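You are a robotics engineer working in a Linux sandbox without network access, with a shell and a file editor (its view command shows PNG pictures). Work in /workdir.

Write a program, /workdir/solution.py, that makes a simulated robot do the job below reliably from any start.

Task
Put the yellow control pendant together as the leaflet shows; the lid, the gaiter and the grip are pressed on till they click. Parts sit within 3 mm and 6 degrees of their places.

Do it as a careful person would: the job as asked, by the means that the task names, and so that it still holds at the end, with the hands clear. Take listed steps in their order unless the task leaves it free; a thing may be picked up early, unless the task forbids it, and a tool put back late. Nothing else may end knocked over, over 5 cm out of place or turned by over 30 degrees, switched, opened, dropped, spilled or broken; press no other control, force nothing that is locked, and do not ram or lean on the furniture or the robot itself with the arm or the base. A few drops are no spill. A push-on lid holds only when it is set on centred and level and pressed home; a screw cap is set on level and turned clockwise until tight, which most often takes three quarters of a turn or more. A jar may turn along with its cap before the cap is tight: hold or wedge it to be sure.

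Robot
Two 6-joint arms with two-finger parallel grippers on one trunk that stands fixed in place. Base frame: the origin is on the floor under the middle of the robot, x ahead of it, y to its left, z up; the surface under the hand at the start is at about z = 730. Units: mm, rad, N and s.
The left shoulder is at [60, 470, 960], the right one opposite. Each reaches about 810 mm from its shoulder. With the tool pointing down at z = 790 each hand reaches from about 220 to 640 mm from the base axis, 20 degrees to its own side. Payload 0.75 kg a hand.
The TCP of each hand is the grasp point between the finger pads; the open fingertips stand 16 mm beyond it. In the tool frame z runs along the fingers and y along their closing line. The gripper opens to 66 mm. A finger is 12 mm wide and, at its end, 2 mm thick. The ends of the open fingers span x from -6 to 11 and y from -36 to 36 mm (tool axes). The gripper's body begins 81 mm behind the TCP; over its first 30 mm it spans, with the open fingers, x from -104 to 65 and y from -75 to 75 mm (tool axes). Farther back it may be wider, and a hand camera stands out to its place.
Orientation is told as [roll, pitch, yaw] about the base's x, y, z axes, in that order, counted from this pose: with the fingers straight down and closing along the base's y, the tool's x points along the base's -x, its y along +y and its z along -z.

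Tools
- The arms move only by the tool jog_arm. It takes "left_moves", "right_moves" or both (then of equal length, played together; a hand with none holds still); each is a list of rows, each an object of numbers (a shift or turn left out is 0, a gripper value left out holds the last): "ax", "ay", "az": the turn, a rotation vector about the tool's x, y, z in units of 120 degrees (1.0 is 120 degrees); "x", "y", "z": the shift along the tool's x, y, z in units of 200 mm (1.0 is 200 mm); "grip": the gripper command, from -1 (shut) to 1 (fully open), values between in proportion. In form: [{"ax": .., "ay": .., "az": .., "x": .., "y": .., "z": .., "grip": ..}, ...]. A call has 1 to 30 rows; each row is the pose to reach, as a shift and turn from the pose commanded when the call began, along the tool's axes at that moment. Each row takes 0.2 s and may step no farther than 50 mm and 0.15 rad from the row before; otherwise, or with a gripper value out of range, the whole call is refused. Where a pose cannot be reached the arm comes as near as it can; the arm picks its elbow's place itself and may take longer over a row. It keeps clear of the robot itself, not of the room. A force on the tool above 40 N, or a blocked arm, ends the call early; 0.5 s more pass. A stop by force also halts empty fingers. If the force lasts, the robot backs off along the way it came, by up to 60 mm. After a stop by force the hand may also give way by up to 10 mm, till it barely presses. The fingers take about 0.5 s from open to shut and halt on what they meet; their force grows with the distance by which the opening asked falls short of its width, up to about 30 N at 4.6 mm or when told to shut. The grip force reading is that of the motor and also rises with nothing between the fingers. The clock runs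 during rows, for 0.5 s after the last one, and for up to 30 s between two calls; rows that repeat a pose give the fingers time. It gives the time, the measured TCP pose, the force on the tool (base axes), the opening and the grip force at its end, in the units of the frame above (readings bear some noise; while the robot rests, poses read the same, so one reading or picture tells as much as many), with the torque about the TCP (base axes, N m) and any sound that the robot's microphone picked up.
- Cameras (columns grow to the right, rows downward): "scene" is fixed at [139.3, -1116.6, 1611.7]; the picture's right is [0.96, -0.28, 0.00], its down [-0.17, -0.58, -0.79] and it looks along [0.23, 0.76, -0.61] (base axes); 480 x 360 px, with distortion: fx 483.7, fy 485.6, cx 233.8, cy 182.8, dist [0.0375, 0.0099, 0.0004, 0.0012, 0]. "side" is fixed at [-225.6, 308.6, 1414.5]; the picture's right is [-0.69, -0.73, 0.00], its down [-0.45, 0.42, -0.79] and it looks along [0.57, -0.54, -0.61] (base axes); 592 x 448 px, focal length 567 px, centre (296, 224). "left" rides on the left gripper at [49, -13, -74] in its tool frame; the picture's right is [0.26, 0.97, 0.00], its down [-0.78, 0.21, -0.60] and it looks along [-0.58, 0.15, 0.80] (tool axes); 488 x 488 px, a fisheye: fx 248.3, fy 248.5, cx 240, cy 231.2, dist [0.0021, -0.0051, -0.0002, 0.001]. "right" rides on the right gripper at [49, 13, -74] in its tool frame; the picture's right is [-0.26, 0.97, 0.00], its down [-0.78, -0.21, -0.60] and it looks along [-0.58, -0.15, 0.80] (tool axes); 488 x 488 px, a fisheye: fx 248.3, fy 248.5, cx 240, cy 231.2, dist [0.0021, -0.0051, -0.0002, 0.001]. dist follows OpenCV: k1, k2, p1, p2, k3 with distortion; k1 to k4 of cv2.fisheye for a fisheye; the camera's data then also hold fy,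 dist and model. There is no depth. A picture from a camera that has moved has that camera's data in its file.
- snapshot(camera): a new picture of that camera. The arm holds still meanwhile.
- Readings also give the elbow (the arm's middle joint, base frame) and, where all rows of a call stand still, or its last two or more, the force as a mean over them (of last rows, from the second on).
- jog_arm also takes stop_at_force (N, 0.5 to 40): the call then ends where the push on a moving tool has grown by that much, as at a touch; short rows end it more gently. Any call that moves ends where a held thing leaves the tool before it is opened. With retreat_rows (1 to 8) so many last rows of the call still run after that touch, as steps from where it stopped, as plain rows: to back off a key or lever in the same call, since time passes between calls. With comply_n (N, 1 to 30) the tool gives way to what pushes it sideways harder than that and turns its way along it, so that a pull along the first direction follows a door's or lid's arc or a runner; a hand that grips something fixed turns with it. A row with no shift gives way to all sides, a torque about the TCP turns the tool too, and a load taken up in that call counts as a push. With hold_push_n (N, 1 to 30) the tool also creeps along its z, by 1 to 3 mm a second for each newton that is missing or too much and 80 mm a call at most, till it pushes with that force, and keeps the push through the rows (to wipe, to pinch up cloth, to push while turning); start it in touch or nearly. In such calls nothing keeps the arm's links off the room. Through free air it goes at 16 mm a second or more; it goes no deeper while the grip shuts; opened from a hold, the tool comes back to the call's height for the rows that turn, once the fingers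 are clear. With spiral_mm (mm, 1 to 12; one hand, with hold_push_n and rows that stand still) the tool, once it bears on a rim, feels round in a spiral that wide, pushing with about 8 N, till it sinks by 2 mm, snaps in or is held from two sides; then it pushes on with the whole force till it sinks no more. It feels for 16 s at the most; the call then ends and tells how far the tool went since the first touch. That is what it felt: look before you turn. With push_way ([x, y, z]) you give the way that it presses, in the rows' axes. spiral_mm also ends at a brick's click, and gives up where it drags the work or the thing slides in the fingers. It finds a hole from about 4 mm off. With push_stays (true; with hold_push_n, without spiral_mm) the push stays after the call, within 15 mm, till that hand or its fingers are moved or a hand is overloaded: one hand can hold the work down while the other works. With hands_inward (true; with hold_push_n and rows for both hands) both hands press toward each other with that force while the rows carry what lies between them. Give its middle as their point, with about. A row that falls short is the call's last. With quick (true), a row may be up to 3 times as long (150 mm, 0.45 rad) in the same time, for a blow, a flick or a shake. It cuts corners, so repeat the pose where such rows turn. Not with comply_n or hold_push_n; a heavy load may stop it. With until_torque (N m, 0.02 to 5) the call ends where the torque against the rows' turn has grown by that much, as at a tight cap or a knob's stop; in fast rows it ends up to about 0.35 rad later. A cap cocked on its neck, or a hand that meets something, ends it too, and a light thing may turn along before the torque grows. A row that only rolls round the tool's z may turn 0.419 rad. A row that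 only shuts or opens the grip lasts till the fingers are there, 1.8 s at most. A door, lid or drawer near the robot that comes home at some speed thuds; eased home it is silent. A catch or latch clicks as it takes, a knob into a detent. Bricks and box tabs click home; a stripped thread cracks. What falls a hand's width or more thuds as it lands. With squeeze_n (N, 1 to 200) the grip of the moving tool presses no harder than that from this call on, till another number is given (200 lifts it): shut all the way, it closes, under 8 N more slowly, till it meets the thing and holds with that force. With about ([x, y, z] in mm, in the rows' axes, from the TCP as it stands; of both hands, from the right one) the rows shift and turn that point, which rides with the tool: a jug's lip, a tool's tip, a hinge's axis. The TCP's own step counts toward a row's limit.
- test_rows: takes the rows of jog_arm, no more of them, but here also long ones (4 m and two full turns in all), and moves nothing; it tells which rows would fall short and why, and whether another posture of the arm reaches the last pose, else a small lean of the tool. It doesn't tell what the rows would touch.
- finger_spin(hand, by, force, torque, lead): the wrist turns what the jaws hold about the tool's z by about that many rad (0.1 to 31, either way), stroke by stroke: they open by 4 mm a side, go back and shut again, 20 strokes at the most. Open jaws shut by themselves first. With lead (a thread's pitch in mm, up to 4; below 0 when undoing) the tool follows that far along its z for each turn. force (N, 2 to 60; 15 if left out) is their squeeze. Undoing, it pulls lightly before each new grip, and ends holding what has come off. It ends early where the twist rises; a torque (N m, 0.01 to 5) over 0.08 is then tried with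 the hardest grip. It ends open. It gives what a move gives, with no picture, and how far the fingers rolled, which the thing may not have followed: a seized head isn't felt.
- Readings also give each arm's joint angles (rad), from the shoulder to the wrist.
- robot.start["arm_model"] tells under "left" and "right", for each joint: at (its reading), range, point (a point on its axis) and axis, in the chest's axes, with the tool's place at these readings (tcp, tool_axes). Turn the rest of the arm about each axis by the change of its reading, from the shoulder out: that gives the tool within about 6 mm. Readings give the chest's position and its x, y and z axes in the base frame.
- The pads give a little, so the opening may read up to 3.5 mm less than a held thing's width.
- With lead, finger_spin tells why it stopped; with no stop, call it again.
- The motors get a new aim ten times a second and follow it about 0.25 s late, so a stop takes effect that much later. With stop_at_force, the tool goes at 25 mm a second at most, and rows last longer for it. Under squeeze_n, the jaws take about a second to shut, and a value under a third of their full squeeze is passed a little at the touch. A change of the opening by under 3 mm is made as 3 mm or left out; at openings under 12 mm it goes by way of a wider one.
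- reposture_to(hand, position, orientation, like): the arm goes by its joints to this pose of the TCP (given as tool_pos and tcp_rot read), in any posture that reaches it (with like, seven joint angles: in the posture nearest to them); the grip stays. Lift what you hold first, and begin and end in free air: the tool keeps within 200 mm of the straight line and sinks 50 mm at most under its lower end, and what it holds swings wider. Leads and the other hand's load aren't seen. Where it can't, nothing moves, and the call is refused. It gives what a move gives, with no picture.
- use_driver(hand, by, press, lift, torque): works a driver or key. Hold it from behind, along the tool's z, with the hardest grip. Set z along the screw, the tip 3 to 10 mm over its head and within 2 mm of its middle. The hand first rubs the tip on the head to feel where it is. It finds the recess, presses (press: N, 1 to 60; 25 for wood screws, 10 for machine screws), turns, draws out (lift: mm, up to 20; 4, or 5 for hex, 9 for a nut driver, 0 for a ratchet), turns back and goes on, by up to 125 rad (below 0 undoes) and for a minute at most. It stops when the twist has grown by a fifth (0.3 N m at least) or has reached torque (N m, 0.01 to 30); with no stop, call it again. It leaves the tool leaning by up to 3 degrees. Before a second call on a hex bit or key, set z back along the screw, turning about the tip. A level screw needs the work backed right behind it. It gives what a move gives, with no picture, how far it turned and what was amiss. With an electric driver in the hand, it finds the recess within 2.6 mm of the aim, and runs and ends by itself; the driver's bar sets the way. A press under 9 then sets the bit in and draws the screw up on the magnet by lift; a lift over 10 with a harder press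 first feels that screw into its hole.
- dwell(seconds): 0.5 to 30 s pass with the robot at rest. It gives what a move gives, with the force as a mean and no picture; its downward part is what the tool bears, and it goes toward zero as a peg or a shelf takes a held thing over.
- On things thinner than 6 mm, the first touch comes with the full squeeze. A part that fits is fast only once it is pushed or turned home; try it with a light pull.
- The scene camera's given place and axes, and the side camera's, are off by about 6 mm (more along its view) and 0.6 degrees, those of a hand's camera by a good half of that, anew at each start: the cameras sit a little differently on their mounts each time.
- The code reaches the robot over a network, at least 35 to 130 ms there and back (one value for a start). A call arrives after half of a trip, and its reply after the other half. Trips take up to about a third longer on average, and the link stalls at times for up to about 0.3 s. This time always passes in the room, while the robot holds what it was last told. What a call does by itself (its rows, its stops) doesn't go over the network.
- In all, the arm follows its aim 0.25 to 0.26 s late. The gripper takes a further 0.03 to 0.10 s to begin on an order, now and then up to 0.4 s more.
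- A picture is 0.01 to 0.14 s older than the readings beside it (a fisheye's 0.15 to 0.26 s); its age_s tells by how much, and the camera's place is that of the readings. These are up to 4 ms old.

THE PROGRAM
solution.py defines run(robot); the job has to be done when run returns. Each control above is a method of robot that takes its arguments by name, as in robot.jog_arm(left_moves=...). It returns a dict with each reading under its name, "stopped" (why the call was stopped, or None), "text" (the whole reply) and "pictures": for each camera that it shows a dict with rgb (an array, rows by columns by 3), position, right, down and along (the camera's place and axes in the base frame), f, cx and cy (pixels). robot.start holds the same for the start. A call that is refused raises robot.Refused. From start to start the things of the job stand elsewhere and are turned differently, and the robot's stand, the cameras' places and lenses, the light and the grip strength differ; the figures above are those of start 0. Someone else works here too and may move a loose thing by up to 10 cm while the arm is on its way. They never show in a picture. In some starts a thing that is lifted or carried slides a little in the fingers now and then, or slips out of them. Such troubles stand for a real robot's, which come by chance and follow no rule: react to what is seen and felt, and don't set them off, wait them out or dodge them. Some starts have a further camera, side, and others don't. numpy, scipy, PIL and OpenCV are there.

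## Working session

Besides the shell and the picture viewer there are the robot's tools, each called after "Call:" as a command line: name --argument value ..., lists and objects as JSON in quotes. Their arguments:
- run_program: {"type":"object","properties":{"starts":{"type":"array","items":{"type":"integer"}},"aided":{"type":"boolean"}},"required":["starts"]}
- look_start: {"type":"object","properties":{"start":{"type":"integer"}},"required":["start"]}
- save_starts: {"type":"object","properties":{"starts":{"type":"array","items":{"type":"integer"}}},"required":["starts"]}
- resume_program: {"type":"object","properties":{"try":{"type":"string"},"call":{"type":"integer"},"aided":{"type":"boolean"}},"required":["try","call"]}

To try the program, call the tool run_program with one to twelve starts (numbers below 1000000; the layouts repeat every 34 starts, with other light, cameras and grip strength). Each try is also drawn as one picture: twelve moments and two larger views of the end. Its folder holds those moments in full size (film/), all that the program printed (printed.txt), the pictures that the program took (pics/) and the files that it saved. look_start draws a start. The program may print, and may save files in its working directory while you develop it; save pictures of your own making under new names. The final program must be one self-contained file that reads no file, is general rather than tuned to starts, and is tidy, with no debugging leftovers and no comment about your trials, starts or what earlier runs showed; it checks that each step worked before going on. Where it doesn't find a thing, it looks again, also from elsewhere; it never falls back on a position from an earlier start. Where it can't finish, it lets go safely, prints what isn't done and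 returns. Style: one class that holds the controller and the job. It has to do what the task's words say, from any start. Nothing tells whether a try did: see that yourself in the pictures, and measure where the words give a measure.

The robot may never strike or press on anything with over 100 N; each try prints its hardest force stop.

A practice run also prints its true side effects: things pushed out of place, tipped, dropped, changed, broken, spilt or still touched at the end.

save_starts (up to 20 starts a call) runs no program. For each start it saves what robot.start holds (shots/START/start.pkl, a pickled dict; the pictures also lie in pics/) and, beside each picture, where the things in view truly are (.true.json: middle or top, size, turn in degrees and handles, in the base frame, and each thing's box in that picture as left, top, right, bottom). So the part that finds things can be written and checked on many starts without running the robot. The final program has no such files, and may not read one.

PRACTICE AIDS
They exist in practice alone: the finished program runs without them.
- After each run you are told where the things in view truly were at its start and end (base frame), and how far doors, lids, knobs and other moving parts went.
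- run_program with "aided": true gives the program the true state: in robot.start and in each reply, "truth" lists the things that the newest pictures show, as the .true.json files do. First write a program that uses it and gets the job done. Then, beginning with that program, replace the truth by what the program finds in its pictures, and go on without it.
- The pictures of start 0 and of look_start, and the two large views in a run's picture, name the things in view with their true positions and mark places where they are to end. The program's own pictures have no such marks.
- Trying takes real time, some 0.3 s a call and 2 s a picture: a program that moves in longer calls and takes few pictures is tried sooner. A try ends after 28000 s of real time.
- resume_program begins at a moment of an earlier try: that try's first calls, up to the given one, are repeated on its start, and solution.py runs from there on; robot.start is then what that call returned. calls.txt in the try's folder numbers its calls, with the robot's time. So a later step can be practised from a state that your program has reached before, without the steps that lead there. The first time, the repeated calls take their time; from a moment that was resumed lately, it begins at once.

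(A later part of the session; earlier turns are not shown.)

```bash
cd /workdir && ls && wc -l src/*.py && cat solution.py && cat dev_solution.py
```

```text
__pycache__
base.py
big.py
build.py
cal_006_start9.pkl
case_fit.pkl
cmpload.py
det0.pkl
det1.pkl
dev_solution.py
droptest.py
droptest2.py
dv.py
e1.py
ed.py
eng.py
final.py
fit_case.py
fit_finger.py
fitparts.py
fv.py
hv.py
kp_views.pkl
kv.py
lg.sh
loadstat.py
mos.py
mount9.pkl
o0.txt
o1.txt
old_linkage.py
pics
probe_lid.py
pv.py
rs.sh
runs
shots
slides.py
slips.py
solution.py
src
src_b038
src_b039
src_b042
src_b047
src_b050
src_ctx3
src_ctx4
src_ctx5
src_ctx6
src_ctx8
src_ctx9
start0
survey_poses.pkl
sv.py
sv2.py
t1.py
t10.py
t11.py
t12.py
t13.py
t14.py
t15.py
t16.py
t17.py
t18.py
t19.py
t2.py
t20.py
t21.py
t22.py
t23.py
t24.py
t25.py
t26.py
t27.py
t28.py
t29.py
t3.py
t30.py
t31.py
t32.py
t33.py
t34.py
t35.py
t36.py
t37.py
t38.py
t39.py
t4.py
t40.py
t41.py
t42.py
t43.py
t44.py
t45.py
t46.py
t47.py
t48.py
t49.py
t5.py
t50.py
t51.py
t52.py
t53.py
t5b.py
t6.py
t7.py
t8.py
t9.py
tab.py
tab.txt
truth_all.pkl
v
zoff.pkl
   312 src/a_geom.py
    31 src/b_pal.py
   263 src/c_vision.py
   111 src/d_arm.py
   308 src/e_shapes.py
   508 src/f_ctl.py
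   145 src/g_plan.py
   375 src/h_job.py
  2053 total
import sys; sys.path.insert(0,'/workdir')
from eng import *
def run(robot):
    KEYPAD.proof=0.84
    dev_run(robot)
import sys; sys.path.insert(0,'/workdir')
from eng import *
def run(robot): dev_run(robot)
```

```bash
cd /workdir && cat src/h_job.py
```

```text
    # ------------------------------------------------------------ handling parts

    def reach_for(self, thing):
        """Bring a hand over a part and see it from close by; gives the plan that holds good then.

        A part that seems out of reach is looked for anew, since a far view may have misplaced it.
        """
        surveyed = False
        for _ in range(6):
            if thing.pose is None:
                self.recover(thing)
            try:
                plan, planned = self.plan(thing), thing.pose
            except Trouble:
                thing.lose(thing.pose)
                raise
            if plan.spot is not None and not surveyed:
                surveyed = True
                if any(self.review(picture, thing, within=420) for picture in self.sweep([plan.spot[:2, 3]], 0)):
                    continue
            arm, pose = plan.arm, planned @ plan.first_turn
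            self.note('PLAN', thing.kind.name, arm.side, plan.cost, plan.hold.grasp.point, plan.hold.grasp.width, np.degrees(lean(pose @ plan.hold.pose @ frame(axes=TOOL_DOWN))), None if plan.spot is None else (plan.spot[:2, 3], round(np.degrees(lean(plan.last_turn)))))
            self.make_way(arm)
            tool = pose @ plan.hold.pose
            self.travel(arm, shifted(tool, self.headroom(tool, OPEN, thing.top(pose, plan.hold.grasp) + 25, 9) * UP), grip=OPEN)
            picture = self.look(arm)
            if not self.locate(thing, picture, spread=tuple(np.maximum(thing.kind.spread, CLOSE_UP))):
                thing.lose(planned)
            elif not self.review(picture, thing) and not differ(planned, thing.pose, 12, 0.25):
                return plan
        raise Trouble(f"the {thing.kind.name} was not found")

    def sink(self, arm, target):
        """Go straight down to a pose, and ease off if something is in the way; gives the distance that is left."""
        free = arm.force[2]
        for _ in range(2):
            self.slide(arm, (target - arm.pose)[:3, 3] * UP)
            short = (arm.pose - target)[2, 3]
            self.note('at grasp', (arm.pose - target)[:3, 3], arm.force)
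            if arm.force[2] > free + 2.2:
                self.slide(arm, max(short, 0.5) * UP)
                break
            if short < 0.9:
                break
        return short

    def touch(self, arm, expected):
        """Go down till the fingertips bear on something at about some pose; gives by how much higher that is."""
        free = max(arm.force[2], 0)
        for stride in ((arm.pose - expected)[2, 3], 1.5, 1.5, 1.5, 1.5, 1.5):
            self.slide(arm, -stride * UP)
            self.note('touch', (arm.pose - expected)[:3, 3], arm.force)
            if arm.force[2] > free + BEARING:
                break
        return (arm.pose - expected)[2, 3]

    def squash(self, arm, gasket):
        """Ease the gasket up till it gives between the fingers; if it is snagged and gave only in the air, it would fall."""
        start = arm.pose
        for _ in range(14):
            if arm.opening < 32 or (arm.pose - start)[2, 3] > 4:
                break
            self.slide(arm, 1.5 * UP)
            self.note('squash', (arm.pose - start)[:3, 3], arm.opening)
        if arm.opening >= 32:
            gasket.snagged = True
            self.glide(arm, start)
        return 15 < arm.opening and not gasket.snagged

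    def close_on(self, thing, plan, pose):
        """Shut the fingers on a part and give the pose that it has; for a gasket that lies flat, they first feel for the table."""
        arm, kind, grasp = plan.arm, thing.kind, plan.hold.grasp
        tool, top, opening = pose @ plan.hold.pose, thing.top(pose, grasp), grasp.width + 2 * plan.margin
        ready = self.headroom(tool, opening, min(top, 14) + 3, 2.5)
        self.grip(arm, opening, squeeze_n=200)
        self.glide(arm, shifted(tool, (ready + 6) * UP))
        self.settle(arm, shifted(tool, ready * UP), near=min(1.2, plan.margin / 2), square=0.02)
        if kind is GASKET and apply(pose, grasp.point)[2] < TABLE_HEIGHT + 6:
            short = self.touch(arm, shifted(tool, -0.5 * UP))
            pose = shifted(pose, short * UP)
            self.slide(arm, 1.5 * UP)
        else:
            short = self.sink(arm, shifted(tool, -(3 if kind is GASKET and plan.spot is not None else 0.4 + thing.deeper) * UP))
        held = short < 4.5 and self.grip(arm, 0, squeeze_n=kind.squeeze) and 0.35 * grasp.width < arm.opening < grasp.width + 2
        if held and kind is GASKET and grasp.seats and norm((pose - thing.goal)[:2, 3]) > 25:
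            held = self.squash(arm, thing)
        if not held:
            self.note('BAD GRASP', arm.opening)
            thing.deeper += 1.5 if arm.opening < 0.35 * grasp.width else -1.5 * (kind is GAITER)
            self.grip(arm, opening + 3)
            self.glide(arm, shifted(tool, (max(top, ready) + 15) * UP))
            raise Trouble(f"the fingers got no good hold of the {kind.name}")
        self.note('closed', arm.opening, self.reply[arm.side + '_grasp_force'], (arm.pose - tool)[:3, 3], arm.force)
        return pose

    def take(self, thing, plan):
        """Pick a part up and see how it sits in the fingers."""
        arm, grasp, nominal, self.clicked = plan.arm, plan.hold.grasp, inverse(plan.hold.pose), False
        try:
            pose = self.close_on(thing, plan, thing.pose @ plan.first_turn)
            off = apply(inverse(arm.pose) @ pose, grasp.point) - apply(nominal, grasp.point)
            arm.load, thing.pose = Load(thing, shifted(nominal, off * [1, 0, 1]), grasp.width, plan.last_turn), None
            heights = (2, 4) if self.threaded(arm) else (3, 12, 30)
            self.follow(arm, [arm.nearest(shifted(pose @ plan.hold.pose, height * UP)) for height in heights])
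            if not self.see_load(arm, self.look(arm)):
                raise Trouble(f"the {thing.kind.name} does not sit well in the fingers")
        except Trouble:
            thing.distrust(plan.hold)
            raise
        thing.snagged = False

    def let_go(self, arm, rise):
        """Open a little and go straight up."""
        load, arm.load = arm.load, None
        load.thing.pose = arm.pose @ load.pose
        self.grip(arm, min(OPEN, max(load.width, arm.opening) + 7))
        self.glide(arm, shifted(arm.pose, rise * UP))

    def set_aside(self, arm, spot):
        """Stand the held part on the table."""
        thing = arm.load.thing

        def tool(height):
            return shifted(spot, height * UP) @ inverse(arm.load.pose)

        self.travel(arm, tool(25))
        picture = self.look(arm)
        self.see_load(arm, picture)
        if self.review(picture) and clearance(apply(spot, thing.kind.bulk), self.scene()) < 8:
            raise Trouble(f"the place for the {thing.kind.name} is taken")
        self.settle(arm, tool(8), near=2, square=0.02)
        lowest = min(TABLE_HEIGHT, apply(tool(0), finger_points(round(arm.opening)))[:, 2].min() + 1)
        self.slide(arm, (tool(TABLE_HEIGHT - lowest - 1.5) - arm.pose)[:3, 3] * UP)
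        self.note('aside', (arm.pose - tool(0))[:3, 3], arm.force)
        self.let_go(arm, thing.kind.height + 15)
        thing.pose = frame([*thing.pose[:2, 3], TABLE_HEIGHT], yaw=heading(thing.pose))
        if lean(spot) > 0.1:
            thing.lose(spot)

    def put_down(self, arm):
        """Get rid of a held part safely, at the best free spot."""
        load, scene = arm.load, self.scene()
        if self.threaded(arm):
            return self.let_go(arm, load.thing.kind.arrival)
        thing, held = load.thing, arm.pose @ load.pose
        rests = thing.kind.turns if lean(held) < 0.9 else thing.kind.laid_like(held)
        poses = [spot @ rest for spot in islice(self.free_spots(thing, scene), 80) for rest in rests]
        ease, pose = best_of((-self.pose_cost(arm, pose @ inverse(load.pose), load.width + 6, 25, scene), pose) for pose in poses)
        if pose is not None and ease > -np.inf:
            self.set_aside(arm, pose)
        else:
            self.slide(arm, (TABLE_HEIGHT - load.points(arm.pose)[:, 2].min()) * UP, stop_at_force=15)
            self.let_go(arm, thing.kind.height + 15)
        return thing.lose(arm.pose)

    @staticmethod
    def over_seat(arm, height):
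        """The tool's pose that holds its part at some height above the seat."""
        return shifted(arm.load.thing.goal @ arm.load.turn, height * UP) @ inverse(arm.load.pose)

    @staticmethod
    def miss(arm):
        """How far the held part is from its seat."""
        return (arm.pose @ arm.load.pose - arm.load.thing.goal)[:3, 3]

    def threaded(self, arm):
        """Whether the hand holds the gasket by its sides round the stick; lifted off again, it would buckle and fall."""
        return arm.load.thing.kind is GASKET and arm.load.width > 50 and np.all(np.abs(self.miss(arm)) < (25, 25, 60))

    def see_work(self, arm):
        """See how the held part and the case stand to each other now."""
        picture, before, load = self.look(arm), self.case.pose, arm.load
        seen = self.see_load(arm, picture)
        if not self.locate(self.case, picture) or differ(before, self.case.pose, 8, 0.08):
            self.case_doubted = True
            raise Trouble("the case is not where it was")
        if not seen or arm.opening < 0.6 * load.width and load.thing.kind is not GASKET:
            raise Trouble(f"the {load.thing.kind.name} has slid too far in the fingers")

    def glance(self, arm):
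        """Update the held part and the case from a picture, where it shows them well."""
        picture = self.look(arm)
        self.see_load(arm, picture)
        agreement, pose = self.refit(self.case, picture, self.case.pose)
        self.note('glance', agreement, gap(self.case.pose, pose) * [1, 1, 1, 1e3, 1e3, 1e3])
        if agreement > 0.45 and not differ(pose, self.case.pose, 4, 0.03):
            self.case.pose = pose

    def line_up(self, arm):
        """Bring the held part exactly over its seat."""
        hover = arm.load.thing.kind.hover
        self.glide(arm, self.over_seat(arm, hover + 6))
        self.settle(arm, self.over_seat(arm, hover), near=1.5)
        self.see_work(arm)
        for _ in range(6):
            error = gap(arm.pose, self.over_seat(arm, hover))
            if norm(self.miss(arm)[:2]) < 0.5 and norm(error[3:]) < 0.012:
                break
            self.correct(arm, arm.pose @ step(0.8 * error))
        self.note('lined up', self.miss(arm), gap(arm.pose, self.over_seat(arm, 0))[3:] * 1e3)

    def trimmed(self, arm, aim, slack=0.9):
        """A commanded pose in which the wrist makes up for what the held part is off its seat sideways, unless that is resisted."""
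        off, kind = self.miss(arm) * [1, 1, 0], arm.load.thing.kind
        twist = turn_vector(self.over_seat(arm, 0) @ inverse(arm.pose))[2] * (kind.symmetry != ROUND)
        guided = self.miss(arm)[2] < (3 if kind is GAITER else min(kind.entry - 3, 20))
        if guided or arm.force @ unit(off) > min(4, kind.squeeze / 2):
            return aim
        return arm.rocked(aim, -unit(off) * min(0.7 * norm(off), 2) * (norm(off) > slack), twist * (abs(twist) > 0.004))

    def feel_down(self, arm):
        """Go down in small steps, and rub the part to and fro where it catches; tells whether it got to its seat."""
        kind, held, rubs, waits = arm.load.thing.kind, arm.load.pose, 0, 0
        for _ in range(90):
            height = self.miss(arm)[2]
            if height < kind.drop - 0.5:
                return True
            if arm.force[2] < BEARING + 0.7 + 0.2 * rubs:
                stride = 0.7 if arm.force[2] > BEARING else 3.0 if 7 < height < kind.entry - 6 else 1.1
                if height > kind.entry - 0.5 and norm(self.miss(arm)[:2]) > 0.6 and waits < 8:
                    stride, waits = 0, waits + 1
                if not self.jog(arm, [self.trimmed(arm, self.shifted_aim(arm, -stride * UP), 0.9 if stride else 0)] * 2):
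                    break
                self.note('step', stride, self.miss(arm), arm.force, arm.opening, turn_vector(self.over_seat(arm, 0) @ inverse(arm.pose)) * 1e3)
                if height - self.miss(arm)[2] > 0.5 * stride or arm.force[2] < BEARING:
                    continue
            if self.miss(arm)[2] < kind.drop + ((3.2 if kind is GAITER else 4) if kind.clicks else 1.0) + 0.12 * rubs:
                return True
            self.glance(arm)
            if rubs == len(RUBS) or arm.force[2] > 20 or differ(held, arm.load.pose, 4, 0.12):
                break
            if not self.wiggle(arm, self.trimmed(arm, arm.forward(arm.aim)), min(RUBS[rubs], kind.squeeze * 0.6)):
                break
            rubs += 1
            self.note('wiggle', rubs, self.miss(arm), arm.force, arm.opening)
        return False

    def press_home(self, arm):
        """Press the held part on till it clicks; while it won't, rub it about, and at last press harder."""
        self.grip(arm, 0, squeeze_n=200)
        for rub, forces in ((0, PRESSES[:-1]), (RUBS[0], PRESSES[:-1]), (RUBS[1], PRESSES)):
            if rub:
                self.wiggle(arm, self.trimmed(arm, arm.forward(arm.aim)), rub)
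                self.note('rubbed', self.miss(arm), arm.force)
            if self.clicked or self.press(arm, forces):
                return True
        return False

    def press_lid(self, arm):
        """Let go of the lid and press it home from above, since fingers that hold its rim would bear on the gasket."""
        rise = LID_FACE - apply(inverse(arm.load.pose), finger_points(round(arm.opening)))[:, 2].min()
        on_top = shifted(arm.pose, rise * UP)
        self.let_go(arm, rise + 9)
        self.grip(arm, 38)
        self.settle(arm, shifted(on_top, 5 * UP), near=2, square=0.03)
        self.touch(arm, on_top)
        self.press(arm, PRESSES)
        self.glide(arm, shifted(on_top, LID.arrival * UP))

    def lower(self, arm):
        """Ease the held part into its seat, and press it home if it is the gaiter or the grip; tells whether that worked."""
        kind, self.clicked = arm.load.thing.kind, False
        for height in (40, kind.entry + 8, kind.entry + 2):
            if self.miss(arm)[2] > height + 1.5:
                self.slide(arm, height * UP - self.miss(arm) * [0.6, 0.6, 1])
                self.note('down', height, self.miss(arm), arm.force, arm.opening)
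            if kind in (GASKET, GAITER) and height == kind.entry + 8 or abs(arm.opening - arm.load.seen_at) > 0.4 * arm.load.width:
                self.see_work(arm)
        if not self.feel_down(arm):
            return False
        if kind.clicks:
            return self.clicked or kind is LID or self.press_home(arm)
        self.see_load(arm, self.look(arm))
        self.note('end', self.miss(arm))
        return self.miss(arm)[2] < kind.drop + 4

    def insert(self, thing, plan):
        """Bring the held part to its seat and let go of it there."""
        arm, kind = plan.arm, thing.kind
        if self.threaded(arm):
            arm.load.turn = inverse(thing.goal) @ kind.turned_like(thing.goal, arm.pose @ arm.load.pose)
            self.glide(arm, self.over_seat(arm, kind.entry + 3))
        else:
            across = self.case.pose[:3, 1] * np.sign(self.case.pose[:3, 1] @ (arm.shoulder - self.case.pose[:3, 3]))
            self.travel(arm, shifted(self.over_seat(arm, kind.arrival), across * (70 if kind is LID else 0)))
            self.see_work(arm)
            if kind is LID:
                self.glide(arm, self.over_seat(arm, kind.arrival))
        for _ in range(3):
            if differ(arm.load.pose, inverse(plan.hold.pose), 4, 0.1):
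                if self.pose_cost(arm, self.over_seat(arm, kind.drop + 1), arm.load.width + 1, 15, self.scene()) == np.inf:
                    raise Trouble(f"the {kind.name} has slid too far in the fingers")
            if not self.threaded(arm):
                self.line_up(arm)
            if self.lower(arm) or self.threaded(arm):
                return self.press_lid(arm) if kind is LID and not self.clicked else self.let_go(arm, kind.arrival + 10)
        thing.distrust(plan.hold)
        raise Trouble(f"the {kind.name} does not go into its seat")

    def seated(self, thing):
        near = thing.kind.apart(thing.pose, thing.goal) < (10 if thing.kind.clicks else thing.kind.tolerance)
        return near and (self.clicked or not thing.kind.clicks)

    def check_seat(self, arm, thing):
        """See that a part has stayed in its seat, from more sides if in doubt, and from then on count it as a piece of the case."""
        kind, pictures, agreement = thing.kind, [], 0.0
        self.grip(arm, OPEN)
        for view in (None, *SEAT_VIEWS):
            picture, before = self.view(arm, thing.goal[:3, 3], *view) if view else self.look(arm), self.case.pose
            if picture and self.locate(self.case, picture):
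                for earlier in pictures:
                    earlier.pose = self.case.pose @ inverse(before) @ earlier.pose
                pictures.append(picture)
                agreement = self.see_on_work(thing, pictures)
                if len(pictures) == 3 or agreement > 0.7 and kind not in (KEYPAD, GASKET) and kind.apart(thing.pose, thing.goal) < 2:
                    break
        if agreement < 0.25:
            thing.lose(thing.goal)
            raise Trouble(f"the {kind.name} is not seen in its seat")
        if not self.seated(thing) or agreement < thing.proof:
            thing.proof -= 0.1
            raise Trouble(f"the {kind.name} lies askew")
        if kind is BOARD:
            thing.seat = thing.seat @ step(gap(thing.goal, thing.pose).clip(-0.9, 0.9) * [1, 1, 0, 0, 0, 1])
        self.case.solids += [Moved(solid, inverse(self.case.pose) @ thing.goal) for solid in thing.solids]
        self.things.remove(thing)

    def fit(self, thing):
        """Take a part to its seat, by way of a better spot on the table if need be."""
        troubles = []
        for _ in range(14):
            try:
                for arm in self.arms:
                    if arm.load:
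                        self.put_down(arm)
                if self.case_doubted and self.search([self.case], self.case.pose[:3, 3]):
                    raise Trouble("the case was not found")
                self.case_doubted = False
                if thing.pose is None:
                    self.recover(thing)
                    if self.seated(thing):
                        return self.check_seat(self.right, thing)
                plan = self.reach_for(thing)
                self.take(thing, plan)
                if plan.spot is None:
                    self.insert(thing, plan)
                    return self.check_seat(plan.arm, thing)
                self.set_aside(plan.arm, plan.spot @ plan.last_turn)
            except Trouble as trouble:
                self.note('TROUBLE', trouble, self.versus(thing))
                troubles.append(str(trouble))
                if troubles.count(str(trouble)) > (1 if "found" in str(trouble) else 3):
                    break
        raise Trouble(", ".join(dict.fromkeys(troubles)) or f"the {thing.kind.name} could not be brought to its seat")

    def withdraw(self):
        """Leave the hands empty and clear of the work."""
        for arm in self.arms:
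            for action in (self.put_down, self.park):
                try:
                    if arm.load or action == self.park:
                        action(arm)
                except Trouble as trouble:
                    print(f"While withdrawing: {trouble}.")

    def run(self):
        try:
            self.get_ready()
            for part in self.parts:
                self.fit(part)
            print("The pendant is put together.")
        except Trouble as trouble:
            print(f"Stopped: {trouble}. Not fitted:", ", ".join(part.kind.name for part in self.parts if part in self.things))
        self.withdraw()
```

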